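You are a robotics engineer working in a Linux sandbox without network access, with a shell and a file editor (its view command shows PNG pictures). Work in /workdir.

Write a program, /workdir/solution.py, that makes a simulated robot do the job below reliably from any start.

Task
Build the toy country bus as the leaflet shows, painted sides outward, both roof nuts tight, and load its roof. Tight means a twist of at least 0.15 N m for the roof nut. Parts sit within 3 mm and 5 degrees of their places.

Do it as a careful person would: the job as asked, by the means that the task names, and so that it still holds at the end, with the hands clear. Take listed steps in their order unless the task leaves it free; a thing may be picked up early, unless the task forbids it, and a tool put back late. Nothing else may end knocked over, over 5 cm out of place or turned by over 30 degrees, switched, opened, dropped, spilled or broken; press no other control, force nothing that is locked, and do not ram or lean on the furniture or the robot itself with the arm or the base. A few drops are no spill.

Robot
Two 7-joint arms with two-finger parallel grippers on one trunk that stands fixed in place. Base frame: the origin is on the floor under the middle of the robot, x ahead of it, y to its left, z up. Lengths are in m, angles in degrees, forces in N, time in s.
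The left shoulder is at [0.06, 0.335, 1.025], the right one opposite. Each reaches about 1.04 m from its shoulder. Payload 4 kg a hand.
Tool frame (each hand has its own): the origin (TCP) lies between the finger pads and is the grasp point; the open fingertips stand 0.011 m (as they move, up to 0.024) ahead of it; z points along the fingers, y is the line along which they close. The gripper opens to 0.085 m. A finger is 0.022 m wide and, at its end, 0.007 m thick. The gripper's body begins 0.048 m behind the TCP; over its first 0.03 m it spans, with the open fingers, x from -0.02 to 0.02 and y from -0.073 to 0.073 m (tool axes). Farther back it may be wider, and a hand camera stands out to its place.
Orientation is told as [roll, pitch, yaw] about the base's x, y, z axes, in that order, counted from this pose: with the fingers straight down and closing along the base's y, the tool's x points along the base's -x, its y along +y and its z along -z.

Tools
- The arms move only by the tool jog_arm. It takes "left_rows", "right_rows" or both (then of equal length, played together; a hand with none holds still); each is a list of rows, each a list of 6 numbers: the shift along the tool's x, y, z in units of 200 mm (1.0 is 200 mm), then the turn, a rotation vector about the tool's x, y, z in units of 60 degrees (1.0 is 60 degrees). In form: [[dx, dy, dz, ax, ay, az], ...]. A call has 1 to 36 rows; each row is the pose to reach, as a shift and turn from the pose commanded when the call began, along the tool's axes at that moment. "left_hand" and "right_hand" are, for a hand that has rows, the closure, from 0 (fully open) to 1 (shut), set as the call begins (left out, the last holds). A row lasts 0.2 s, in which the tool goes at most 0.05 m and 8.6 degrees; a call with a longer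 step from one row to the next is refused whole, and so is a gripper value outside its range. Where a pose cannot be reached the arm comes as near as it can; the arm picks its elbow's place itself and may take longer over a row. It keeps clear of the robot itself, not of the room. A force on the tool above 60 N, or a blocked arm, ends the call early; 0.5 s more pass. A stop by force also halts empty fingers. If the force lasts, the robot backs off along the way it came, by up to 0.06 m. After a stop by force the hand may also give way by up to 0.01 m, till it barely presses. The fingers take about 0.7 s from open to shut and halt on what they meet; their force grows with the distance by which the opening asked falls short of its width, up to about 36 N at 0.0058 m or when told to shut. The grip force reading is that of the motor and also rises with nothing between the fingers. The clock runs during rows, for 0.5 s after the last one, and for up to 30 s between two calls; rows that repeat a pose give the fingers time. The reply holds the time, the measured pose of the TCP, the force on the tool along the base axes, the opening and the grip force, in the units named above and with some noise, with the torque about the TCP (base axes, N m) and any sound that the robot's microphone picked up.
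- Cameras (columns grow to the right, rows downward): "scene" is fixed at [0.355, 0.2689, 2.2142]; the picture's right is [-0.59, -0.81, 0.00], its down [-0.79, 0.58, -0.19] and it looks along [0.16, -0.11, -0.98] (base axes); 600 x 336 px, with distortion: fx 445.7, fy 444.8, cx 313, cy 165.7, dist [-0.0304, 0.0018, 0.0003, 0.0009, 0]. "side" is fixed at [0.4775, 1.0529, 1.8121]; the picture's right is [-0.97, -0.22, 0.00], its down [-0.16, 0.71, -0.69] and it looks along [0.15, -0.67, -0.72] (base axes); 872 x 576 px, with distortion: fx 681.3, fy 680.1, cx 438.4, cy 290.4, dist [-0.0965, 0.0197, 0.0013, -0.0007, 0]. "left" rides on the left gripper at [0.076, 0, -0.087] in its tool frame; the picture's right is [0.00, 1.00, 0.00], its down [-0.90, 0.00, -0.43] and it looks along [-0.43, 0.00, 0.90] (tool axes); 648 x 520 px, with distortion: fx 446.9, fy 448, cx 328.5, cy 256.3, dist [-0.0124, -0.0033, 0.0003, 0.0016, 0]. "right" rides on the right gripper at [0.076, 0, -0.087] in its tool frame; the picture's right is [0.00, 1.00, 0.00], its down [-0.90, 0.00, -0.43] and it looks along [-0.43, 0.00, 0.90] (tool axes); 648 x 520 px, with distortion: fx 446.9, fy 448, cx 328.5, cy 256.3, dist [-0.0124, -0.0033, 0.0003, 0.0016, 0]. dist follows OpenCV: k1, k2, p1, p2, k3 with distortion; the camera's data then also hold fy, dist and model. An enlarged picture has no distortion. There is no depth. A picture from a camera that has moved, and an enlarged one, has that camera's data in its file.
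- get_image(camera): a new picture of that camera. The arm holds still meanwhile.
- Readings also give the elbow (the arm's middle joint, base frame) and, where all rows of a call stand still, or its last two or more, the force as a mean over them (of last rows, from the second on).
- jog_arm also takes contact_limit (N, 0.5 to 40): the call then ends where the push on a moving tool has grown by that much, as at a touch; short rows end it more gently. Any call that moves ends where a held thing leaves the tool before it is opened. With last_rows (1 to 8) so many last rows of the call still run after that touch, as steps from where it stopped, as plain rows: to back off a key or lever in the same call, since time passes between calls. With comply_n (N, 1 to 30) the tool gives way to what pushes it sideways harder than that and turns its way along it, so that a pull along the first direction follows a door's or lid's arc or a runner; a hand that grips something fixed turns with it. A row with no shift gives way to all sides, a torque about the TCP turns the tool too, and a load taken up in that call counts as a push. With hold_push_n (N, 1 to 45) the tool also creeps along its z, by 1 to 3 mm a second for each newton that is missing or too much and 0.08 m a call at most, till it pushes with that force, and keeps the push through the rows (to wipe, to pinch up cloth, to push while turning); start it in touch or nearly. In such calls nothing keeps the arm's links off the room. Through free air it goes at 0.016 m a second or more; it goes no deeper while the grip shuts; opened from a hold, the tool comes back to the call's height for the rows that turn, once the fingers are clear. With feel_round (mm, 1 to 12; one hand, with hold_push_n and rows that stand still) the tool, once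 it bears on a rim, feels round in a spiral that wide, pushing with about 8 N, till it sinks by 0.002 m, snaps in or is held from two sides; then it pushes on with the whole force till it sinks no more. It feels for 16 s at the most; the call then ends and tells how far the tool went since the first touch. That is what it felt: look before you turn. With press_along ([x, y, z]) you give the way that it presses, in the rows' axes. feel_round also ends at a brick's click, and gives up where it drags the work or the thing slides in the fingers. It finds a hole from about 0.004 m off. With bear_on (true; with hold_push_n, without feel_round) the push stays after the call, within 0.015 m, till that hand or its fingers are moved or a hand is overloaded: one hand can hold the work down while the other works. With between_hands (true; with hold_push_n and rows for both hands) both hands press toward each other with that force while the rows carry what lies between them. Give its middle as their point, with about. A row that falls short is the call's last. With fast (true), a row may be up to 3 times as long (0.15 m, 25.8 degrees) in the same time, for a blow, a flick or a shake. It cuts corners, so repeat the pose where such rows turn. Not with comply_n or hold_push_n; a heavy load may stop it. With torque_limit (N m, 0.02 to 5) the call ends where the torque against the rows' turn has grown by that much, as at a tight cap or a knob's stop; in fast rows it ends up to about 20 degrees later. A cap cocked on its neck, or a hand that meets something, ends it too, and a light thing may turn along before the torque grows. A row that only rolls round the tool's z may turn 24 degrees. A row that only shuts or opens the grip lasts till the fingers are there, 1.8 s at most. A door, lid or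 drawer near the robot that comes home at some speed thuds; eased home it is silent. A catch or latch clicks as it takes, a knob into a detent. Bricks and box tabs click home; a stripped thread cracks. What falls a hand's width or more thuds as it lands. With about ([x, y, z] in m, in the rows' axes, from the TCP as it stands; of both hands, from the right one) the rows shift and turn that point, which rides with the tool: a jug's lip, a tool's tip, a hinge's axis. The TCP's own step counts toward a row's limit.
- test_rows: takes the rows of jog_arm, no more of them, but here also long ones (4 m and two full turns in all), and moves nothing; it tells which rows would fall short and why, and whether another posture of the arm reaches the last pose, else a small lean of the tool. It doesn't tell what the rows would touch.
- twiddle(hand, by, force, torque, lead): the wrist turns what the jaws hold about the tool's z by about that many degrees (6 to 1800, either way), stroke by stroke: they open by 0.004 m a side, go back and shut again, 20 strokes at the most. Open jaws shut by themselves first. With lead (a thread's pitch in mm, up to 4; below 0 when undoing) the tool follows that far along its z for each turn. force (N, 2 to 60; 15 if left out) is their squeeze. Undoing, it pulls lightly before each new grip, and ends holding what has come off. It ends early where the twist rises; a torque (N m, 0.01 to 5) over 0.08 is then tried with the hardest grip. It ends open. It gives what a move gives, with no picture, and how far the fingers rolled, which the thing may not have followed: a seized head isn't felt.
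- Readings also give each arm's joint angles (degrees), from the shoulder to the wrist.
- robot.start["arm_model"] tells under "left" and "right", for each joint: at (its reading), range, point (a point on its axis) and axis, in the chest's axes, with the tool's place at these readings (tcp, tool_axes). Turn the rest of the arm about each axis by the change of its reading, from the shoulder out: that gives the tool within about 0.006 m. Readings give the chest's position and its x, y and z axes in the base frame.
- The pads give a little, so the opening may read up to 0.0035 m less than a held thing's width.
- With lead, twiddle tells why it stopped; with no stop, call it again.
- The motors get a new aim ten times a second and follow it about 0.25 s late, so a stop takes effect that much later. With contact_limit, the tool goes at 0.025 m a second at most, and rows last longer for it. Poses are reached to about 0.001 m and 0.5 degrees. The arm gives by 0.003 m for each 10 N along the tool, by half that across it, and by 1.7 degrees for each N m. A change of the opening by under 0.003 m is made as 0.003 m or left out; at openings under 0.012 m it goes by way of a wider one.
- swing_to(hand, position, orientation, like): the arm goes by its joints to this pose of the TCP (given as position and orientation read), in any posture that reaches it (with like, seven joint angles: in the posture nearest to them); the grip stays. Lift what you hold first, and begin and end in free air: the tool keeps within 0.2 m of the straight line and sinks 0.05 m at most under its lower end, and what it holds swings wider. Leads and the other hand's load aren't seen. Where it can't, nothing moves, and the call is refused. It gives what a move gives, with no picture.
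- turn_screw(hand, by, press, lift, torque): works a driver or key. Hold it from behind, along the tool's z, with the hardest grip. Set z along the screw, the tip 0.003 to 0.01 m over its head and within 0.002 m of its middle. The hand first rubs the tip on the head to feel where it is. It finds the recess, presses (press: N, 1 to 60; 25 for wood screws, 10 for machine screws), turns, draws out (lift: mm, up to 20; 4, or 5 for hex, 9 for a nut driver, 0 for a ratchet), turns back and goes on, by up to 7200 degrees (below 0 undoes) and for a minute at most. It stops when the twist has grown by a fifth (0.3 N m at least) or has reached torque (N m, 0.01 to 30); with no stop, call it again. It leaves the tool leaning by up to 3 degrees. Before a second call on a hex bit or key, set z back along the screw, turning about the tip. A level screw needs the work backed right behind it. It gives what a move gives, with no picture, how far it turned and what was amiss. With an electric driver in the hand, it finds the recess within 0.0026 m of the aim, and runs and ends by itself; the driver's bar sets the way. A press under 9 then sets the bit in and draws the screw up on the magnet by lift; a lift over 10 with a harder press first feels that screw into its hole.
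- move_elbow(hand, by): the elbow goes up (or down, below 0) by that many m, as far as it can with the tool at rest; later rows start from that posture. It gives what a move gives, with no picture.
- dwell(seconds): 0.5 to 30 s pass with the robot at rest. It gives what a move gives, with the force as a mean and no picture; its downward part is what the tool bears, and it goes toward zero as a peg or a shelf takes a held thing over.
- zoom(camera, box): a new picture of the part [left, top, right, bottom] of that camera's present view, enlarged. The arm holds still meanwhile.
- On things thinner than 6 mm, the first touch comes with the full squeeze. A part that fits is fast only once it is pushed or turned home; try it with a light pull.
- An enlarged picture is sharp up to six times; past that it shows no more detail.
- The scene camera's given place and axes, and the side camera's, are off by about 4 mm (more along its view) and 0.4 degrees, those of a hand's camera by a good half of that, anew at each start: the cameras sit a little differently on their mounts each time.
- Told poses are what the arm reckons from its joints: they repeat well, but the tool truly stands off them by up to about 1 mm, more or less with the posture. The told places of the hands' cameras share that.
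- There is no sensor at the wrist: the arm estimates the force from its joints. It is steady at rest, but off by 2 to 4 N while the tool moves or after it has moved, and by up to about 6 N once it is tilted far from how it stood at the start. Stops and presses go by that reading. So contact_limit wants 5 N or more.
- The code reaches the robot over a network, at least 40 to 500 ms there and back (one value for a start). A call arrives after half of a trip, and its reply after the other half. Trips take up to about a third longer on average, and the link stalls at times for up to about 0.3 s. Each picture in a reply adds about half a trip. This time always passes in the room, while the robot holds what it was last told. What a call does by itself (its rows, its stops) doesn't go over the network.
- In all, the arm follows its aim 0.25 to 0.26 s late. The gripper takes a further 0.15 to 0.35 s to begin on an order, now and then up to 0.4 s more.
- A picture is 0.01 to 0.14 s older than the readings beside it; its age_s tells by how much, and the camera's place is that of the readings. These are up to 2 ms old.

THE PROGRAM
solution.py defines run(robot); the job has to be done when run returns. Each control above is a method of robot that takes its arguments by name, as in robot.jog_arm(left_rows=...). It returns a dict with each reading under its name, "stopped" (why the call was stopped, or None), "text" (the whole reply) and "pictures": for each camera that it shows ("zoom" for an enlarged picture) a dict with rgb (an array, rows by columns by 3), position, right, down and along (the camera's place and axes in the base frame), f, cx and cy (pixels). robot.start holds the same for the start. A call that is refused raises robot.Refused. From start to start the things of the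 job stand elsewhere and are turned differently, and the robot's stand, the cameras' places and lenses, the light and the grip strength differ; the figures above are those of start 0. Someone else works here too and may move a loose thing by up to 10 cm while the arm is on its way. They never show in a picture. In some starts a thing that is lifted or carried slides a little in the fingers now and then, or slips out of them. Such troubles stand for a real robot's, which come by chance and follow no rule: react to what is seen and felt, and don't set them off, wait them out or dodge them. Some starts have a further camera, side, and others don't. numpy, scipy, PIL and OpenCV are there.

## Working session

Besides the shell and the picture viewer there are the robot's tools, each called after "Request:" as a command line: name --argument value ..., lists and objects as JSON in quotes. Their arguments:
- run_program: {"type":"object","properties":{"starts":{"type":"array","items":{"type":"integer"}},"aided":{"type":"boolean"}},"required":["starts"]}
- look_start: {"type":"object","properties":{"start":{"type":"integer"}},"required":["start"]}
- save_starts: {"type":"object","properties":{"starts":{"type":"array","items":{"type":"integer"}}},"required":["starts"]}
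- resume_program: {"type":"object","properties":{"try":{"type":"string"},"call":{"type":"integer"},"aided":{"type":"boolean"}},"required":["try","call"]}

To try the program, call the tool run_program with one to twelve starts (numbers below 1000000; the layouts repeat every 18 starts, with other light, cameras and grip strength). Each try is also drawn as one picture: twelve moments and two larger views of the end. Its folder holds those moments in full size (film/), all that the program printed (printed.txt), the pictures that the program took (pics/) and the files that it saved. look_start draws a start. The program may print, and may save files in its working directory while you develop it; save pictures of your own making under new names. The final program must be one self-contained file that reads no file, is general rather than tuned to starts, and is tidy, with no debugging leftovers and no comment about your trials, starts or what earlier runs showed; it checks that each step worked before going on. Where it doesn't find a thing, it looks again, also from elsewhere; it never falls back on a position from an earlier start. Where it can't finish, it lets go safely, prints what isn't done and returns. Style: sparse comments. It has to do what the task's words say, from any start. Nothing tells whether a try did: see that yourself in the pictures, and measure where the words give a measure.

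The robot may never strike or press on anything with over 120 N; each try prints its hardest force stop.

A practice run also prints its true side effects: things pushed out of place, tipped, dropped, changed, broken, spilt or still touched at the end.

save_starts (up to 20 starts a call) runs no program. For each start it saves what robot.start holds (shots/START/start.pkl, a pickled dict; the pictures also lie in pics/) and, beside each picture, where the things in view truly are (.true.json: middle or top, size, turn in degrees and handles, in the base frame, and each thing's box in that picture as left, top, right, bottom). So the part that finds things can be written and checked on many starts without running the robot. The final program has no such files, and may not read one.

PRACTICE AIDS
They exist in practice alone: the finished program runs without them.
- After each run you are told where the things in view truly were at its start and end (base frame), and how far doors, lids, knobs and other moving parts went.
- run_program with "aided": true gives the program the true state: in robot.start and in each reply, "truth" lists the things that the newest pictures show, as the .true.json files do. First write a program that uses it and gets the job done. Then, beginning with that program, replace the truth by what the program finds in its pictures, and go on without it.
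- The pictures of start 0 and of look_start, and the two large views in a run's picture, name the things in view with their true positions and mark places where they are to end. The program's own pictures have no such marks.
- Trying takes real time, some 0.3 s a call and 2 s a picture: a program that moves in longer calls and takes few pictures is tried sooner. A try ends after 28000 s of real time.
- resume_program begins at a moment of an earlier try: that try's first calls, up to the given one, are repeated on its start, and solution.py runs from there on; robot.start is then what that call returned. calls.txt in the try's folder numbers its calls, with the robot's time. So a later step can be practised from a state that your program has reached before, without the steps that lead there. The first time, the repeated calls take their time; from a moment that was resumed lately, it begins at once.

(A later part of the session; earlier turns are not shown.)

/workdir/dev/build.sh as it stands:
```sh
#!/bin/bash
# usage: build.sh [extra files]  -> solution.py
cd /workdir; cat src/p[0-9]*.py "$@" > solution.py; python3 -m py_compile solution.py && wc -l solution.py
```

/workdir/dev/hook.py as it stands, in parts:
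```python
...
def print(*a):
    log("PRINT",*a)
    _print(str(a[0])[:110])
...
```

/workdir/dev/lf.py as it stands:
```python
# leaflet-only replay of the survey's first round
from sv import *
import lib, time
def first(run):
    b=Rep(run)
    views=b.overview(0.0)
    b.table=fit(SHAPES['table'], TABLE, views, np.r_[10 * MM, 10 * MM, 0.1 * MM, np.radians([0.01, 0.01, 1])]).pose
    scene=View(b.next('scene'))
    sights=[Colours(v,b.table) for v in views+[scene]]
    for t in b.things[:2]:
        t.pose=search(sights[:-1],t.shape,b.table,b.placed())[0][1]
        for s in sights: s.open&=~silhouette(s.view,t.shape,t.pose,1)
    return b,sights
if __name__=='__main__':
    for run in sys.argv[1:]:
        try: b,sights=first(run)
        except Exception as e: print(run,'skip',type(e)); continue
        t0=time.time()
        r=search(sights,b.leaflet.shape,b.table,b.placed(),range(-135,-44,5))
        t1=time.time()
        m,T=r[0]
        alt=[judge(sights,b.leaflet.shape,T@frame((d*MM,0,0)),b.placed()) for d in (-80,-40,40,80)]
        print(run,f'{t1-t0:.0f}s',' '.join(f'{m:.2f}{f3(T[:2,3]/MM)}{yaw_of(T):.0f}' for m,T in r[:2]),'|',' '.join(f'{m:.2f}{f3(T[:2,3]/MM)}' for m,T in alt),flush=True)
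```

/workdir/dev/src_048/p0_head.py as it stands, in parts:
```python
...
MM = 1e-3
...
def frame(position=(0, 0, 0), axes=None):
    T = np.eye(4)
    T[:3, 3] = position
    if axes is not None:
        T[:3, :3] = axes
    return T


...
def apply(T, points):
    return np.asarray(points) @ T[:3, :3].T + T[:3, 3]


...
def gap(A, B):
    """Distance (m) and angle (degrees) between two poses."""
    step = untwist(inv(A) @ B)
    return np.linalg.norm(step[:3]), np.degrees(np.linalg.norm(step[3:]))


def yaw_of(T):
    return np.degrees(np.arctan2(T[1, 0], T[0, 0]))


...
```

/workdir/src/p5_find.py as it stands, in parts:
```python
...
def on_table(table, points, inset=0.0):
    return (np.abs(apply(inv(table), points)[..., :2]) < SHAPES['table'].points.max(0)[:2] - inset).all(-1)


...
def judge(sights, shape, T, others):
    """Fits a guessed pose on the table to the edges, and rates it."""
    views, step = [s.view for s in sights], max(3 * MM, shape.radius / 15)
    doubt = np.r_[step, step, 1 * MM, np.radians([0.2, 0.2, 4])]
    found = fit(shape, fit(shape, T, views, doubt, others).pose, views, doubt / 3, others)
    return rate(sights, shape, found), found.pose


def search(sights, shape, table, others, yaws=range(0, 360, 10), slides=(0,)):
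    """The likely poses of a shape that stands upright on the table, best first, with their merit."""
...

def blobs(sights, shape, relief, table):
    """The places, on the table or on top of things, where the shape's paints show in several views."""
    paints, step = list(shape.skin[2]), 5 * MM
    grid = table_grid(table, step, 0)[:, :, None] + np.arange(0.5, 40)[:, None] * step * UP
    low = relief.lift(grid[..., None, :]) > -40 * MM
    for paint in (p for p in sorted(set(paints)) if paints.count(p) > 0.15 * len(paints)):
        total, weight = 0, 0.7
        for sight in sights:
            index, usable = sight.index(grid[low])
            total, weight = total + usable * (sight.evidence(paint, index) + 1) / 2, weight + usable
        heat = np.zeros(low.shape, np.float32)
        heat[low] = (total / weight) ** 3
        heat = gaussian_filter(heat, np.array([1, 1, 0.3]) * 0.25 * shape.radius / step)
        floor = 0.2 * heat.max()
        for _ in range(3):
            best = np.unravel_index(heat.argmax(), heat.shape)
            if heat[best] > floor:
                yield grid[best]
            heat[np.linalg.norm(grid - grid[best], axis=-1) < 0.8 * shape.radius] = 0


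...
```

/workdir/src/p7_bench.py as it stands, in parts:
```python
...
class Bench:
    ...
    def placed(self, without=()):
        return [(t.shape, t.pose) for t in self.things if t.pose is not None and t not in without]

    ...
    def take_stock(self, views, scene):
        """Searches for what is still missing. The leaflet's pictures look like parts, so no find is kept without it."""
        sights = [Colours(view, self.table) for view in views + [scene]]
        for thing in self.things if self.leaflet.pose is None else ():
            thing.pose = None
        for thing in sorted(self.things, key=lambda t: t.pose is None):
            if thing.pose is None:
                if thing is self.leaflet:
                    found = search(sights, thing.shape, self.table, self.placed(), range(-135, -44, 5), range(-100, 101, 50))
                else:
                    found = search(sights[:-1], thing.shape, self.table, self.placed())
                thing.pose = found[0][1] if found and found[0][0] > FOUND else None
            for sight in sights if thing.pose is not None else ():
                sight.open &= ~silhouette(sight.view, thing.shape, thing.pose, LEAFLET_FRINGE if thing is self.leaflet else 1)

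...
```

```bash
cd /workdir; export OMP_NUM_THREADS=1 OPENBLAS_NUM_THREADS=1; cp dev/src_048/p5_find.py src/p5_find.py; python - <<'EOF'
p='src/p5_find.py'; s=open(p).read()
s=s.replace('''def blobs(sights, shape, relief, table):''','''def search_leaflet(sights, shape, table, others):
    """Like search. The paper's colour also fits behind and beside its true place, so the edges decide."""
    slides = [frame((x * MM, y * MM, 0)) for x in (-55, 0, 55) for y in (0, -50, -100)]
    found = [judge(sights, shape, T @ slide, others)
             for _, T in search(sights, shape, table, others, range(-135, -44, 5)) for slide in slides]
    return sorted((f for f in found if on_table(table, apply(f[1], shape.middle), 90 * MM)), key=lambda f: -f[0])


def blobs(sights, shape, relief, table):''')
open(p,'w').write(s)
p='src/p7_bench.py'; s=open(p).read()
old='''                if thing is self.leaflet:
                    found = search(sights, thing.shape, self.table, self.placed(), range(-135, -44, 5), range(-100, 101, 50))
                else:
                    found = search(sights[:-1], thing.shape, self.table, self.placed())
'''
new='''                seek, used = (search_leaflet, sights) if thing is self.leaflet else (search, sights[:-1])
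                found = seek(used, thing.shape, self.table, self.placed())
'''
assert old in s
s=s.replace(old,new)
open(p,'w').write(s)
EOF
cd dev; cat > lf4.py <<'EOF'
from lf import *
for run in sys.argv[1:]:
    b,sights=first(run); t0=time.time()
    r=search_leaflet(sights,b.leaflet.shape,b.table,b.placed())
    m,T=r[0]; hits=[q for q,U in r if gap(T,U)[0]<12*MM]; wrong=[q for q,U in r if gap(T,U)[0]>25*MM]
    print(run,f'{time.time()-t0:.0f}s {m:.2f}{f3(T[:2,3]/MM)}{yaw_of(T):.0f} z {T[2,3]/MM:.1f} hits {len(hits)}/{len(r)} best wrong {max(wrong,default=0):.2f}',flush=True)
EOF
ls ../runs | grep -E "^04[3458]" > /tmp/rl.txt
(head -12 /tmp/rl.txt | xargs timeout 500 python lf4.py > /tmp/lf1.txt 2>&1 &) ; tail -n +13 /tmp/rl.txt | xargs timeout 500 python lf4.py > /tmp/lf2.txt 2>&1; sleep 5; cat /tmp/lf1.txt /tmp/lf2.txt
```

```text
043_start522 26s 2.06(961.7 148.0)-104 z 742.8 hits 14/45 best wrong 1.64
043_start523 31s 2.10(874.9 -43.7)-86 z 742.7 hits 19/54 best wrong 1.72
043_start524 28s 2.10(927.8 20.7)-101 z 744.6 hits 14/50 best wrong 1.71
043_start525 26s 2.01(929.5 189.8)-105 z 744.5 hits 12/52 best wrong 1.73
043_start526 27s 2.03(903.3 12.8)-100 z 743.7 hits 10/51 best wrong 1.62
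044_start527 25s 1.81(914.5 78.9)-79 z 742.6 hits 16/49 best wrong 1.47
044_start528 29s 1.97(917.2 101.4)-98 z 738.2 hits 12/54 best wrong 1.62
044_start529 28s 2.04(895.0 67.5)-82 z 737.4 hits 26/54 best wrong 1.57
044_start530 19s 2.10(942.7 149.3)-100 z 743.7 hits 7/34 best wrong 1.68
044_start531 26s 2.05(912.5 146.3)-104 z 743.7 hits 13/54 best wrong 1.64
044_start532 22s 2.01(942.7 230.9)-109 z 742.2 hits 11/43 best wrong 1.64
045_start534 25s 1.65(897.8 -7.9)-95 z 737.6 hits 3/44 best wrong 1.40
045_start535 28s 2.13(932.3 28.7)-86 z 744.6 hits 12/49 best wrong 1.75
045_start536 28s 1.77(858.1 -45.1)-93 z 742.7 hits 15/54 best wrong 1.43
045_start537 30s 2.03(882.9 140.3)-90 z 742.8 hits 29/54 best wrong 1.17
045_start538 24s 2.08(937.4 168.9)-88 z 743.3 hits 9/45 best wrong 1.78
045_start539 27s 1.74(934.5 129.4)-83 z 744.3 hits 9/47 best wrong 1.52
048_start540 22s 1.73(960.9 146.7)-104 z 743.0 hits 11/35 best wrong 1.38
048_start541 27s 1.96(874.8 -44.7)-86 z 737.9 hits 11/54 best wrong 1.51
048_start542 26s 2.11(928.2 18.6)-101 z 744.5 hits 10/46 best wrong 1.75
048_start543 27s 2.03(928.2 192.2)-104 z 739.2 hits 7/47 best wrong 1.65
048_start544 28s 1.89(903.3 13.9)-100 z 738.9 hits 25/54 best wrong 1.62
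```

```bash
cd /workdir; sleep 20; tail -n1 /tmp/lf1.txt /tmp/lf2.txt; dev/build.sh; md5sum solution.py; cp solution.py final_candidate2.py; python -m pyflakes solution.py 2>/dev/null | head; awk 'length>135' solution.py | wc -l
```

```text
==> /tmp/lf1.txt <==
044_start532 22s 2.01(942.7 230.9)-109 z 742.2 hits 11/43 best wrong 1.64

==> /tmp/lf2.txt <==
048_start544 28s 1.89(903.3 13.9)-100 z 738.9 hits 25/54 best wrong 1.62
2045 solution.py
4f278c7208c2b95245eb862c755ec11d  solution.py
3
```

Request:
run_program --starts '[546,547,548,549,550,551]'

```text
start 546: the program ran to its end; ended at 1617 s after 728 calls; force stops 0; side effects: none; picture: runs/049_start546/film.png
truly, at the start (base frame, m): bus chassis middle [0.74, 0.067, 0.769], turned -86.0 degrees; radiator grille middle [0.604, 0.551, 0.761], turned -75.0 degrees; bus bonnet middle [0.585, 0.221, 0.76], turned -92.0 degrees; windscreen frame middle [0.618, 0.41, 0.792], turned -103.0 degrees; bus tailboard middle [0.622, 0.357, 0.792], turned -95.0 degrees; green bus seat middle [0.603, -0.082, 0.765], turned -96.0 degrees; orange bus seat middle [0.592, -0.223, 0.765], turned -62.0 degrees; purple bus seat middle [0.627, -0.159, 0.765], turned -100.0 degrees; teal bus seat middle [0.582, -0.299, 0.765], turned -86.0 degrees; bus side board middle [0.559, 0.076, 0.751], turned -81.0 degrees; bus side board middle [0.632, 0.061, 0.751], turned -90.0 degrees; bus roof middle [0.773, 0.447, 0.751], turned -95.0 degrees; roof crest middle [0.639, 0.295, 0.751], turned -116.0 degrees; bus ladder middle [0.712, -0.406, 0.792], turned -95.0 degrees; toy coffee sack middle [0.707, -0.146, 0.755], turned -90.0 degrees; toy orange load middle [0.705, -0.244, 0.754], turned -86.0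 degrees
truly, at the end (base frame, m): bus chassis middle [0.619, -0.027, 0.769], turned -88.0 degrees; radiator grille middle [0.614, 0.137, 0.811], turned -88.0 degrees; bus bonnet middle [0.615, 0.095, 0.81], turned -89.0 degrees; windscreen frame middle [0.616, 0.056, 0.842], turned -89.0 degrees; bus tailboard middle [0.623, -0.149, 0.842], turned -89.0 degrees; green bus seat middle [0.618, 0.019, 0.815], turned -88.0 degrees; orange bus seat middle [0.618, -0.023, 0.815], turned -89.0 degrees; purple bus seat middle [0.62, -0.065, 0.815], turned -88.0 degrees; teal bus seat middle [0.621, -0.107, 0.815], turned -88.0 degrees; bus side board middle [0.575, -0.047, 0.801], turned -88.0 degrees; bus side board middle [0.664, -0.044, 0.801], turned 92.0 degrees; bus roof middle [0.619, -0.039, 0.889], turned -88.0 degrees; roof crest middle [0.615, 0.083, 0.898], turned -88.0 degrees; bus ladder middle [0.65, -0.182, 0.842], turned -89.0 degrees; toy coffee sack middle [0.595, 0.006, 0.902], turned -88.0 degrees; toy orange load middle [0.64, 0.007, 0.901], turned -88.0 degrees
Trouble: the green seat is not where it was.
Trouble: the right arm was stopped: stopped in row 2 (right hand): the held thing left the tool; the commanded pose is now the measured one.
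The bus is built and loaded.

start 547: the program ran to its end; ended at 1697 s after 683 calls; force stops 0; side effects: none; picture: runs/049_start547/film.png
truly, at the start (base frame, m): bus chassis middle [0.767, 0.062, 0.769], turned -94.0 degrees; radiator grille middle [0.596, 0.548, 0.761], turned -104.0 degrees; bus bonnet middle [0.613, 0.218, 0.76], turned -79.0 degrees; windscreen frame middle [0.601, 0.429, 0.792], turned -80.0 degrees; bus tailboard middle [0.623, 0.345, 0.792], turned -80.0 degrees; green bus seat middle [0.624, -0.087, 0.765], turned -106.0 degrees; orange bus seat middle [0.577, -0.24, 0.765], turned -84.0 degrees; purple bus seat middle [0.587, -0.178, 0.765], turned -65.0 degrees; teal bus seat middle [0.592, -0.287, 0.765], turned -86.0 degrees; bus side board middle [0.582, 0.045, 0.751], turned -87.0 degrees; bus side board middle [0.632, 0.054, 0.751], turned -99.0 degrees; bus roof middle [0.768, 0.412, 0.751], turned -100.0 degrees; roof crest middle [0.603, 0.294, 0.751], turned -71.0 degrees; bus ladder middle [0.6, -0.356, 0.792], turned -104.0 degrees; toy coffee sack middle [0.681, -0.158, 0.755], turned -88.0 degrees; toy orange load middle [0.692, -0.235, 0.754], turned -98.0 degrees
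truly, at the end (base frame, m): bus chassis middle [0.62, -0.027, 0.769], turned -89.0 degrees; radiator grille middle [0.619, 0.137, 0.811], turned -89.0 degrees; bus bonnet middle [0.619, 0.095, 0.81], turned -88.0 degrees; windscreen frame middle [0.619, 0.056, 0.842], turned -90.0 degrees; bus tailboard middle [0.622, -0.149, 0.842], turned -90.0 degrees; green bus seat middle [0.62, 0.019, 0.815], turned -89.0 degrees; orange bus seat middle [0.62, -0.023, 0.815], turned -89.0 degrees; purple bus seat middle [0.621, -0.065, 0.815], turned -89.0 degrees; teal bus seat middle [0.621, -0.107, 0.815], turned -90.0 degrees; bus side board middle [0.575, -0.046, 0.801], turned -89.0 degrees; bus side board middle [0.665, -0.045, 0.801], turned 91.0 degrees; bus roof middle [0.621, -0.039, 0.889], turned -89.0 degrees; roof crest middle [0.619, 0.083, 0.898], turned -89.0 degrees; bus ladder middle [0.648, -0.182, 0.842], turned -89.0 degrees; toy coffee sack middle [0.598, 0.006, 0.902], turned -89.0 degrees; toy orange load middle [0.642, 0.007, 0.901], turned -89.0 degrees
Trouble: the green seat is not where it was.
The bus is built and loaded.

start 548: the program ran to its end; ended at 1493 s after 664 calls; force stops 0; side effects: none; picture: runs/049_start548/film.png
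truly, at the start (base frame, m): bus chassis middle [0.75, 0.08, 0.769], turned -95.0 degrees; radiator grille middle [0.667, 0.502, 0.761], turned -108.0 degrees; bus bonnet middle [0.609, 0.213, 0.76], turned -96.0 degrees; windscreen frame middle [0.654, 0.433, 0.792], turned -106.0 degrees; bus tailboard middle [0.675, 0.364, 0.792], turned -89.0 degrees; green bus seat middle [0.578, -0.1, 0.765], turned -83.0 degrees; orange bus seat middle [0.606, -0.225, 0.765], turned -81.0 degrees; purple bus seat middle [0.627, -0.167, 0.765], turned -92.0 degrees; teal bus seat middle [0.577, -0.284, 0.765], turned -94.0 degrees; bus side board middle [0.594, 0.04, 0.751], turned -90.0 degrees; bus side board middle [0.632, 0.067, 0.751], turned -93.0 degrees; bus roof middle [0.814, 0.412, 0.751], turned -84.0 degrees; roof crest middle [0.66, 0.285, 0.751], turned -99.0 degrees; bus ladder middle [0.585, -0.374, 0.792], turned -81.0 degrees; toy coffee sack middle [0.707, -0.154, 0.755], turned -92.0 degrees; toy orange load middle [0.703, -0.288, 0.754], turned -106.0 degrees
truly, at the end (base frame, m): bus chassis middle [0.62, -0.022, 0.769], turned -89.0 degrees; radiator grille middle [0.618, 0.142, 0.811], turned -89.0 degrees; bus bonnet middle [0.619, 0.1, 0.81], turned -90.0 degrees; windscreen frame middle [0.619, 0.06, 0.842], turned -90.0 degrees; bus tailboard middle [0.622, -0.144, 0.842], turned -90.0 degrees; green bus seat middle [0.62, 0.024, 0.815], turned -89.0 degrees; orange bus seat middle [0.62, -0.019, 0.815], turned -89.0 degrees; purple bus seat middle [0.621, -0.06, 0.815], turned -89.0 degrees; teal bus seat middle [0.621, -0.102, 0.815], turned -89.0 degrees; bus side board middle [0.576, -0.042, 0.801], turned -89.0 degrees; bus side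 board middle [0.666, -0.04, 0.801], turned 91.0 degrees; bus roof middle [0.621, -0.034, 0.889], turned -89.0 degrees; roof crest middle [0.618, 0.088, 0.898], turned -89.0 degrees; bus ladder middle [0.649, -0.177, 0.842], turned -89.0 degrees; toy coffee sack middle [0.598, 0.011, 0.902], turned -88.0 degrees; toy orange load middle [0.641, 0.012, 0.901], turned -89.0 degrees
Trouble: the board is not where it was.
The bus is built and loaded.

start 549: the program ran to its end; ended at 1439 s after 627 calls; force stops 0; side effects: none; picture: runs/049_start549/film.png
truly, at the start (base frame, m): bus chassis middle [0.736, 0.064, 0.769], turned -86.0 degrees; radiator grille middle [0.59, 0.526, 0.761], turned -98.0 degrees; bus bonnet middle [0.587, 0.212, 0.76], turned -107.0 degrees; windscreen frame middle [0.588, 0.459, 0.792], turned -86.0 degrees; bus tailboard middle [0.592, 0.388, 0.792], turned -96.0 degrees; green bus seat middle [0.599, -0.091, 0.765], turned -91.0 degrees; orange bus seat middle [0.619, -0.219, 0.765], turned -105.0 degrees; purple bus seat middle [0.589, -0.149, 0.765], turned -60.0 degrees; teal bus seat middle [0.625, -0.298, 0.765], turned -85.0 degrees; bus side board middle [0.566, 0.061, 0.751], turned -86.0 degrees; bus side board middle [0.625, 0.052, 0.751], turned -92.0 degrees; bus roof middle [0.763, 0.409, 0.751], turned -79.0 degrees; roof crest middle [0.591, 0.336, 0.751], turned -87.0 degrees; bus ladder middle [0.598, -0.386, 0.792], turned -69.0 degrees; toy coffee sack middle [0.716, -0.153, 0.755], turned -98.0 degrees; toy orange load middle [0.703, -0.249, 0.754], turned -93.0 degrees
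truly, at the end (base frame, m): bus chassis middle [0.618, -0.026, 0.769], turned -90.0 degrees; radiator grille middle [0.617, 0.138, 0.811], turned -90.0 degrees; bus bonnet middle [0.617, 0.096, 0.81], turned -91.0 degrees; windscreen frame middle [0.617, 0.057, 0.842], turned -90.0 degrees; bus tailboard middle [0.619, -0.148, 0.842], turned -90.0 degrees; green bus seat middle [0.618, 0.019, 0.815], turned -89.0 degrees; orange bus seat middle [0.618, -0.023, 0.815], turned -90.0 degrees; purple bus seat middle [0.618, -0.064, 0.815], turned -89.0 degrees; teal bus seat middle [0.618, -0.106, 0.815], turned -89.0 degrees; bus side board middle [0.663, -0.044, 0.801], turned 90.0 degrees; bus side board middle [0.573, -0.046, 0.801], turned -90.0 degrees; bus roof middle [0.618, -0.038, 0.889], turned -89.0 degrees; roof crest middle [0.616, 0.083, 0.898], turned -89.0 degrees; bus ladder middle [0.645, -0.181, 0.842], turned -89.0 degrees; toy coffee sack middle [0.595, 0.007, 0.902], turned -89.0 degrees; toy orange load middle [0.639, 0.008, 0.901], turned -89.0 degrees
The bus is built and loaded.

start 550: the program ran to its end; ended at 4499 s after 2076 calls; force stops 0; side effects: none; picture: runs/049_start550/film.png
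truly, at the start (base frame, m): bus chassis middle [0.738, 0.086, 0.769], turned -94.0 degrees; radiator grille middle [0.604, 0.54, 0.761], turned -98.0 degrees; bus bonnet middle [0.599, 0.233, 0.76], turned -98.0 degrees; windscreen frame middle [0.609, 0.453, 0.792], turned -81.0 degrees; bus tailboard middle [0.606, 0.387, 0.792], turned -96.0 degrees; green bus seat middle [0.591, -0.095, 0.765], turned -90.0 degrees; orange bus seat middle [0.61, -0.215, 0.765], turned -98.0 degrees; purple bus seat middle [0.619, -0.149, 0.765], turned -94.0 degrees; teal bus seat middle [0.582, -0.271, 0.765], turned -103.0 degrees; bus side board middle [0.566, 0.047, 0.751], turned -92.0 degrees; bus side board middle [0.622, 0.034, 0.751], turned -97.0 degrees; bus roof middle [0.752, 0.413, 0.751], turned -91.0 degrees; roof crest middle [0.615, 0.327, 0.751], turned -113.0 degrees; bus ladder middle [0.655, -0.39, 0.792], turned -117.0 degrees; toy coffee sack middle [0.705, -0.133, 0.755], turned -62.0 degrees; toy orange load middle [0.708, -0.219, 0.754], turned -102.0 degrees
truly, at the end (base frame, m): bus chassis middle [0.602, -0.031, 0.769], turned -90.0 degrees; radiator grille middle [0.603, 0.132, 0.811], turned -90.0 degrees; bus bonnet middle [0.603, 0.091, 0.81], turned -90.0 degrees; windscreen frame middle [0.603, 0.052, 0.842], turned -90.0 degrees; bus tailboard middle [0.602, -0.153, 0.842], turned -90.0 degrees; green bus seat middle [0.602, 0.015, 0.815], turned -90.0 degrees; orange bus seat middle [0.603, -0.027, 0.815], turned -90.0 degrees; purple bus seat middle [0.602, -0.069, 0.815], turned -90.0 degrees; teal bus seat middle [0.602, -0.112, 0.815], turned -90.0 degrees; bus side board middle [0.62, 0.479, 0.751], turned -87.0 degrees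; bus side board middle [0.736, -0.043, 0.746], turned 100.0 degrees; bus roof middle [0.764, 0.452, 0.751], turned -95.0 degrees; roof crest middle [0.615, 0.327, 0.751], turned -113.0 degrees; bus ladder middle [0.655, -0.39, 0.792], turned -117.0 degrees; toy coffee sack middle [0.622, -0.279, 0.755], turned -97.0 degrees; toy orange load middle [0.708, -0.219, 0.754], turned -102.0 degrees
Trouble: the bus is not seen under the hand.
Trouble: the bonnet did not go onto its pegs.
Trouble: the roof did not stay as it was laid.
Trouble: the grille is not where it was.
Trouble: the teal seat does not sit in its place.
Trouble: the board catches on its way down.
Trouble: the bus is not seen under the hand.
Trouble: the board does not sit in its place.
Trouble: the board catches on its way down.
Trouble: the board catches on its way down.
Trouble: the board is not where it was.
Trouble: the board catches on its way down.
Trouble: the fingers did not get down to the orange seat.
Trouble: the orange seat did not stay as it was laid.
Trouble: the orange seat did not stay as it was laid.
Trouble: the orange seat did not go onto its pegs.
Trouble: the bus is not seen under the hand.
Trouble: the right arm was stopped: stopped in row 1 (right hand): the arm was blocked (hand on something outside); the commanded pose is now the measured one.
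Trouble: the board does not sit in its place.
Trouble: the board is not where it was.
Trouble: the board is not where it was.
Not done. Still to be fitted: board, board, roof, nut, nut, ladder, crest, wheel, churn, suitcase, oranges, sack.

start 551: the program ran to its end; ended at 1650 s after 650 calls; force stops 0; side effects: none; picture: runs/049_start551/film.png
truly, at the start (base frame, m): bus chassis middle [0.755, 0.089, 0.769], turned -91.0 degrees; radiator grille middle [0.606, 0.548, 0.761], turned -98.0 degrees; bus bonnet middle [0.634, 0.206, 0.76], turned -82.0 degrees; windscreen frame middle [0.597, 0.443, 0.792], turned -90.0 degrees; bus tailboard middle [0.622, 0.4, 0.792], turned -86.0 degrees; green bus seat middle [0.599, -0.091, 0.765], turned -75.0 degrees; orange bus seat middle [0.593, -0.232, 0.765], turned -93.0 degrees; purple bus seat middle [0.598, -0.174, 0.765], turned -94.0 degrees; teal bus seat middle [0.584, -0.295, 0.765], turned -102.0 degrees; bus side board middle [0.551, 0.119, 0.751], turned -90.0 degrees; bus side board middle [0.599, 0.053, 0.751], turned -85.0 degrees; bus roof middle [0.759, 0.438, 0.751], turned -86.0 degrees; roof crest middle [0.623, 0.293, 0.751], turned -115.0 degrees; bus ladder middle [0.609, -0.378, 0.792], turned -74.0 degrees; toy coffee sack middle [0.694, -0.174, 0.755], turned -79.0 degrees; toy orange load middle [0.692, -0.277, 0.754], turned -91.0 degrees
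truly, at the end (base frame, m): bus chassis middle [0.619, -0.03, 0.769], turned -90.0 degrees; radiator grille middle [0.618, 0.134, 0.811], turned -90.0 degrees; bus bonnet middle [0.618, 0.093, 0.81], turned -90.0 degrees; windscreen frame middle [0.618, 0.053, 0.842], turned -90.0 degrees; bus tailboard middle [0.62, -0.152, 0.842], turned -90.0 degrees; green bus seat middle [0.619, 0.015, 0.815], turned -89.0 degrees; orange bus seat middle [0.619, -0.027, 0.815], turned -89.0 degrees; purple bus seat middle [0.619, -0.068, 0.815], turned -89.0 degrees; teal bus seat middle [0.62, -0.11, 0.815], turned -89.0 degrees; bus side board middle [0.664, -0.048, 0.801], turned 90.0 degrees; bus side board middle [0.574, -0.049, 0.801], turned -89.0 degrees; bus roof middle [0.619, -0.041, 0.889], turned -89.0 degrees; roof crest middle [0.617, 0.08, 0.898], turned -89.0 degrees; bus ladder middle [0.646, -0.185, 0.842], turned -89.0 degrees; toy coffee sack middle [0.596, 0.004, 0.902], turned -89.0 degrees; toy orange load middle [0.64, 0.005, 0.901], turned -89.0 degrees
Trouble: the board is not where it was.
The bus is built and loaded.
```

```bash
cd /workdir; md5sum solution.py; head -c 1500 runs/049_start550/printed.txt; echo; sed -n 1,140p runs/049_start550/calls.txt | cut -c1-220; cat dev/mont.py; cat dev/hook.py; cat dev/e8.py
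```

```text
4f278c7208c2b95245eb862c755ec11d  solution.py
Trouble: the bus is not seen under the hand.
Trouble: the bonnet did not go onto its pegs.
Trouble: the roof did not stay as it was laid.
Trouble: the grille is not where it was.
Trouble: the teal seat does not sit in its place.
Trouble: the board catches on its way down.
Trouble: the bus is not seen under the hand.
Trouble: the board does not sit in its place.
Trouble: the board catches on its way down.
Trouble: the board catches on its way down.
Trouble: the board is not where it was.
Trouble: the board catches on its way down.
Trouble: the fingers did not get down to the orange seat.
Trouble: the orange seat did not stay as it was laid.
Trouble: the orange seat did not stay as it was laid.
Trouble: the orange seat did not go onto its pegs.
Trouble: the bus is not seen under the hand.
Trouble: the right arm was stopped: stopped in row 1 (right hand): the arm was blocked (hand on something outside); the commanded pose is now the measured one.
Trouble: the board does not sit in its place.
Trouble: the board is not where it was.
Trouble: the board is not where it was.
Not done. Still to be fitted: board, board, roof, nut, nut, ladder, crest, wheel, churn, suitcase, oranges, sack.

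1 5.1 s jog_arm
2 10.7 s jog_arm
3 10.8 s get_image
4 14.5 s jog_arm
5 14.6 s get_image
6 16.4 s jog_arm
7 16.4 s get_image
8 18.1 s jog_arm
9 18.2 s get_image
10 20.5 s jog_arm
11 23.1 s jog_arm
12 23.2 s get_image
13 27.9 s jog_arm
14 28.0 s get_image
15 30.2 s jog_arm
16 30.3 s get_image
17 32.7 s jog_arm
18 32.8 s get_image
19 36.2 s jog_arm
20 36.3 s get_image
21 68.7 s jog_arm
22 68.8 s get_image
23 73.3 s jog_arm
24 73.4 s get_image
25 98.0 s jog_arm
26 99.0 s jog_arm
27 99.1 s get_image
28 100.1 s jog_arm
29 100.9 s jog_arm
30 102.7 s jog_arm
31 104.6 s jog_arm
32 105.7 s jog_arm
33 107.1 s jog_arm
34 107.9 s jog_arm
35 108.0 s get_image
36 109.1 s jog_arm
37 110.3 s jog_arm
38 111.1 s jog_arm
39 111.2 s get_image
40 112.3 s jog_arm
41 113.6 s jog_arm
42 114.4 s jog_arm
43 114.5 s get_image
44 115.6 s jog_arm
45 116.9 s jog_arm
46 117.6 s jog_arm
47 117.7 s get_image
48 118.8 s jog_arm
49 120.1 s jog_arm
50 120.9 s jog_arm
51 122.7 s jog_arm
52 122.8 s get_image
53 123.9 s jog_arm
54 124.0 s get_image
55 125.0 s jog_arm
56 126.3 s jog_arm
57 127.1 s jog_arm
58 127.1 s get_image
59 128.2 s jog_arm
60 129.6 s jog_arm
61 130.3 s jog_arm
62 130.4 s get_image
63 131.5 s jog_arm
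64 132.8 s jog_arm
65 133.6 s jog_arm
66 133.7 s get_image
67 134.8 s jog_arm
68 136.1 s jog_arm
69 136.9 s jog_arm
70 138.9 s jog_arm
71 139.0 s get_image
72 140.1 s jog_arm
73 140.1 s get_image
74 141.2 s jog_arm
75 142.5 s jog_arm
76 143.2 s jog_arm
77 143.3 s get_image
78 144.4 s jog_arm
79 145.8 s jog_arm
80 146.6 s jog_arm
81 146.6 s get_image
82 147.7 s jog_arm
83 147.9 s get_image
84 149.8 s jog_arm
85 150.8 s jog_arm
86 150.9 s get_image
87 151.8 s jog_arm
88 153.0 s jog_arm
89 154.1 s jog_arm
90 155.3 s jog_arm
91 155.4 s get_image
92 158.4 s jog_arm
93 158.5 s get_image
94 161.4 s jog_arm
95 161.5 s get_image
96 165.5 s jog_arm
97 165.5 s get_image
98 168.1 s jog_arm
99 168.2 s get_image
100 192.7 s jog_arm
101 192.7 s get_image
102 195.7 s jog_arm
103 195.7 s get_image
104 199.7 s jog_arm
105 199.7 s get_image
106 202.0 s jog_arm
107 202.0 s get_image
108 216.4 s jog_arm
109 216.5 s get_image
110 220.2 s jog_arm
111 220.3 s get_image
112 222.0 s jog_arm
113 222.1 s get_image
114 223.8 s jog_arm
115 223.8 s get_image
116 226.8 s jog_arm
117 232.0 s jog_arm
118 232.0 s get_image
119 237.2 s jog_arm
120 237.3 s get_image
121 238.8 s jog_arm
122 238.9 s get_image
123 240.4 s jog_arm
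124 240.5 s get_image
125 273.4 s jog_arm
126 277.1 s jog_arm
127 277.1 s get_image
128 280.1 s jog_arm
129 280.1 s get_image
130 284.8 s jog_arm
131 284.9 s get_image
132 287.0 s jog_arm
133 287.1 s get_image
134 316.3 s jog_arm
135 321.1 s jog_arm
136 321.2 s get_image
137 324.3 s jog_arm
138 324.4 s get_image
139 328.3 s jog_arm
140 328.4 s get_image
import sys,glob,cv2,numpy as np
d,a,b,out=sys.argv[1],int(sys.argv[2]),int(sys.argv[3]),sys.argv[4]
w=int(sys.argv[5]) if len(sys.argv)>5 else 260
n=1820//w
num=lambda f:int(f.split('/')[-1].split('_')[0])
fs=[f for f in sorted(glob.glob(d+'/pics/*.png'),key=num) if a<=num(f)<=b]
ims=[]
for f in fs:
    im=cv2.resize(cv2.imread(f),(w,w*4//5)); cv2.putText(im,f.split('/')[-1][:-4],(3,16),0,0.55,(0,0,255),2); ims.append(im)
while len(ims)%n: ims.append(np.zeros_like(ims[0]))
cv2.imwrite(out,np.vstack([np.hstack(ims[i:i+n]) for i in range(0,len(ims),n)]))
print(len(fs))


# ---- development hooks
import pickle, time, os, traceback
LOG=None; JOINTS=False
def log(*a):
    LOG.write(' '.join(str(x) for x in a)+'\n'); LOG.flush()
class Counted:
    def __init__(s,r,n=0): s.r=r; s.n=n; s.start=r.start; s.t=0; s.last=r.start
    def __getattr__(s,k):
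        f=getattr(s.r,k)
        if not callable(f) or isinstance(f,type): return f
        def g(**kw):
            s.n+=1; rep=f(**kw); s.t=rep.get('t',s.t); s.last=rep
            if rep.get('stopped') or k not in('jog_arm','get_image') or 'sound' in rep['text'] or 'reach' in rep['text']:
                log(f'   #{s.n} {k} |',' / '.join(l for l in rep['text'].split('\n') if not l.startswith(('left_','right_','chest','t:','left joints allow','right joints allow')))[:260].replace('the force on the tool changed by as much as was asked; the commanded pose now lies on the row\'s line, as far along as the tool got','TOUCH'),[np.round(rep[h+'_ft_force'],1).tolist() for h in HANDS if h+'_rows' in kw or kw.get('hand')==h])
            for h in HANDS:
                if k!='get_image' and (h+'_rows' in kw or kw.get('hand')==h) and (JOINTS or rep[h+'_joint angles'][5]<30 or rep[h+'_elbow'][2]<1.15):
                    log(f'     #{s.n} J {h}',np.round(rep[h+'_joint angles']).astype(int).tolist(),'elbow',np.round(rep[h+'_elbow'],2).tolist(),np.round(rep[h+'_position'],2).tolist(),np.round(rep[h+'_orientation']).astype(int).tolist())
            return rep
        return g
def f3(v): return '('+' '.join('%.1f'%x for x in v)+')'
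def delta(A,B):
    return f3((B-A)[:3,3]/MM)+f3(np.degrees(Rotation.from_matrix(B[:3,:3]@A[:3,:3].T).as_rotvec()))
def overlay(view, items, others=()):
    im=view.rgb[:,:,::-1].copy()
    for shape,T in items:
        p,a,w=shape.outline(apply(inv(T),view.eye)); P=apply(T,p); P=P[view.sees(P,others)]
        for u,v in view.project(P): cv2.circle(im,(int(u*16),int(v*16)),14,(255,0,255),-1,cv2.LINE_AA,4)
    return im
def spy(cls,name,before=None,after=None):
    f=getattr(cls,name)
    def g(s,*a,**k):
        if before: before(s,*a,**k)
        r=f(s,*a,**k)
        if after: after(s,r,*a,**k)
        return r
    setattr(cls,name,g)
def _refit(s,r,shape,T,views,near,far,without,axes=None,latest=None):
    n=s.robot.n; kind=without[0].kind; m=frame(shape.middle)
    log(f'   #{n} fit {kind}{" held" if axes is not None else ""} q{r[1]:.2f}',delta(T@m,r[0]@m),f'e{r[2]:.0f}')
    os.makedirs('fits',exist_ok=True); cv2.imwrite(f'fits/{n:04d}_{kind.replace(" ","")}.jpg',overlay(views[-1],[(shape,r[0])],s.placed(without)))
spy(Bench,'refit',after=_refit)
def _take(s,thing,p):
    a=p.arm; st=p.start@p.grasp; g=p.goal@p.grasp
    log(f' #{s.robot.n} t{s.robot.t:.0f} take {thing.kind} m{p.merit:.1f} {a.hand} w{p.width/MM:.0f} o{p.opening/MM:.0f} at {f3(p.grasp[:3,3]/MM)} yaw {a.attitude(st)[0]:.0f}>{a.attitude(g)[0]:.0f} lean {f3(a.attitude(st)[1])} ease {a.ease(st)/MM:.0f} {a.ease(g)/MM:.0f} from {f3(p.start[:2,3]/MM)} to {f3(p.goal[:2,3]/MM)}'+('' if min(p.start[2,2],p.goal[2,2])>0.99 else f' up {f2(p.start[2,:3])}>{f2(p.goal[2,:3])} lean2 {f3(a.attitude(g)[1])}'))
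spy(Builder,'take',_take,lambda s,r,t,p:log(f'   #{s.robot.n} gripped {p.arm.width/MM:.1f}',delta(inv(p.grasp),p.arm.grip)))
_misfit=Shape.misfit
def _mf(*a):
    r=_misfit(*a); import sys; n=sys._getframe(1).f_code.co_name
    if n!='sits' or r[1]<0.02: log('     misfit',n,f3(np.array(r)/MM))
    return r
Shape.misfit=_mf
def f2(v): return '('+' '.join('%.2f'%x for x in v)+')'
spy(Bench,'refind',lambda s,t,v:log(f' #{s.robot.n} REFIND {t.kind}'),lambda s,r,t,v:log('  refound',f3(t.middle/MM),f2(t.pose[2,:3]),round(yaw_of(t.pose))))
spy(Bench,'review',lambda s,t:dump(s,'review '+t.kind))
_sf=search_freely
def search_freely(sights,shape,places,level,others,last):
    R=_sf(sights,shape,places,level,others,last); m,T=R[0]; log(f'  free m{m:.2f}',f3(apply(T,shape.middle)/MM),f2(T[2,:3]),round(yaw_of(T)),'next',[f'{x:.2f}'+f3(apply(U,shape.middle)/MM) for x,U in R[1:3]])
    os.makedirs('fits',exist_ok=True); ims=[overlay(s.view,[(shape,T)],others) for s in sights[:4]]
    if len(ims)==4: cv2.imwrite(f'fits/{BENCH[0].robot.n:04d}_free.jpg',cv2.resize(np.vstack([np.hstack(ims[:2]),np.hstack(ims[2:])]),(648,520),interpolation=cv2.INTER_AREA))
    return R
BENCH=[]
_search=search
def search(sights,shape,*a):
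    r=_search(sights,shape,*a); log('  search',next((k for k,v in SHAPES.items() if v is shape),'?'),' '.join(f'{m:.2f}{f3(T[:2,3]/MM)}{yaw_of(T):.0f}' for m,T in r[:3])); return r
_ms=mark_score
def mark_score(sights,shape,T):
    r=_ms(sights,shape,T); log('  mark',shape.mark,round(r,2)); return r
_print=print
def print(*a):
    log("PRINT",*a)
    _print(str(a[0])[:110])
def dump(s,tag):
    idx={id(t):k for k,t in enumerate(s.things)}
    pickle.dump(dict(n=s.robot.n,table=s.table,things=[(t.pose,idx.get(id(t.base))) for t in s.things],steps=[t.step for t in s.things],focus=idx[id(s.focus)],active=s.arms.index(s.active) if s.active else None,
        arms=[(a.aim,a.mount,a.bias,a.readings,idx.get(id(a.held)),a.grip,a.span) for a in s.arms]),open(f'state_{s.robot.n}.pkl','wb'))
    log(f'== #{s.robot.n} t{s.robot.t:.0f} cpu{time.process_time():.0f} {tag}')
def load(s,f):
    d=pickle.load(open(f,'rb')); s.robot.n=d['n']; s.table=d['table']; s.active=None if d['active'] is None else s.arms[d['active']]
    for t,(p,b) in zip(s.things,d['things']): t.pose=p; t.base=None if b is None else s.things[b]
    if 'steps' in d:
        s.focus=s.things[d['focus']]
        for t,k in zip(s.things,d['steps']): t.step=k
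    else:
        for t in s.things:
            if t.base: t.step=next(k for k in range(len(STEPS)) if STEPS[k][0]==t.kind and s.sits(t,k))
    s.survey=lambda:None
    for a,(aim,mo,bi,re,h,gr,sp) in zip(s.arms,d['arms']): a.first_grip=gr; a.aim,a.mount,a.bias,a.readings,a.grip,a.span=aim,mo,bi,re,gr,sp; a.held=None if h is None else s.things[h]
spy(Builder,'do_step',lambda s,k:dump(s,STEPS[k][0]))
def begin(robot,state=None):
    global LOG
    LOG=open('log.txt','w')
    if state:
        st=pickle.load(open('/workdir/shots/0/start.pkl','rb'))
        for k in ('arm_model','chest position'): robot.start.setdefault(k,st[k])
    b=Builder(Counted(robot)); BENCH[:]=[b]
    if state: load(b,state)
    return b
def _held(s,arm,view,tag='held'):
    os.makedirs('held',exist_ok=True)
    pickle.dump(dict(png=cv2.imencode('.png',view.rgb)[1],K=view.K,pose=view.pose,tool=view.tool,width=arm.width,span=arm.span,kind=arm.held.kind,first=arm.first_grip,grip=arm.grip,table=s.table,
        others=[(t.kind,t.pose) for t in s.things if t is not arm.held and t.pose is not None]),open(f'held/{s.robot.n:04d}_{tag}.pkl','wb'))
spy(Bench,'confirm_held',_held)
if os.path.exists('/workdir/dev/REF'): spy(Builder,'take',after=lambda s,r,t,p:t.base or _held(s,p.arm,p.arm.view(p.arm.picture()),'ref'))
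_hs=hole_shade
def hole_shade(*a):
    r=_hs(*a); log('  hole shade',round(r,2)); return r
spy(Builder,'shove',lambda s,t:log(f' #{s.robot.n} SHOVE {t.kind}',f3(t.middle/MM)),lambda s,r,t:log(f' #{s.robot.n} shoved',[f3(a.tool[:3,3]/MM) for a in s.arms]))
def _hm(s,r,t,views):
    mem=s.family(t); sh=s.assembly(mem); T,q,e=fit(sh,t.pose,views,spread(1,1),s.placed(mem)); log(f'  has_moved {t.kind} {"fitted" if t.base else "loose"} q{q:.2f} e{e:.0f} off{sh.offset(T,t.pose)/MM:.1f} {r}')
spy(Bench,'has_moved',after=_hm)
def run(robot):
    b=begin(robot)
    try: b.build()
    except (Trouble,SystemExit) as e: print('END '+repr(e))
    except Exception: log(traceback.format_exc()); print('CRASH')
    b.finish()
```

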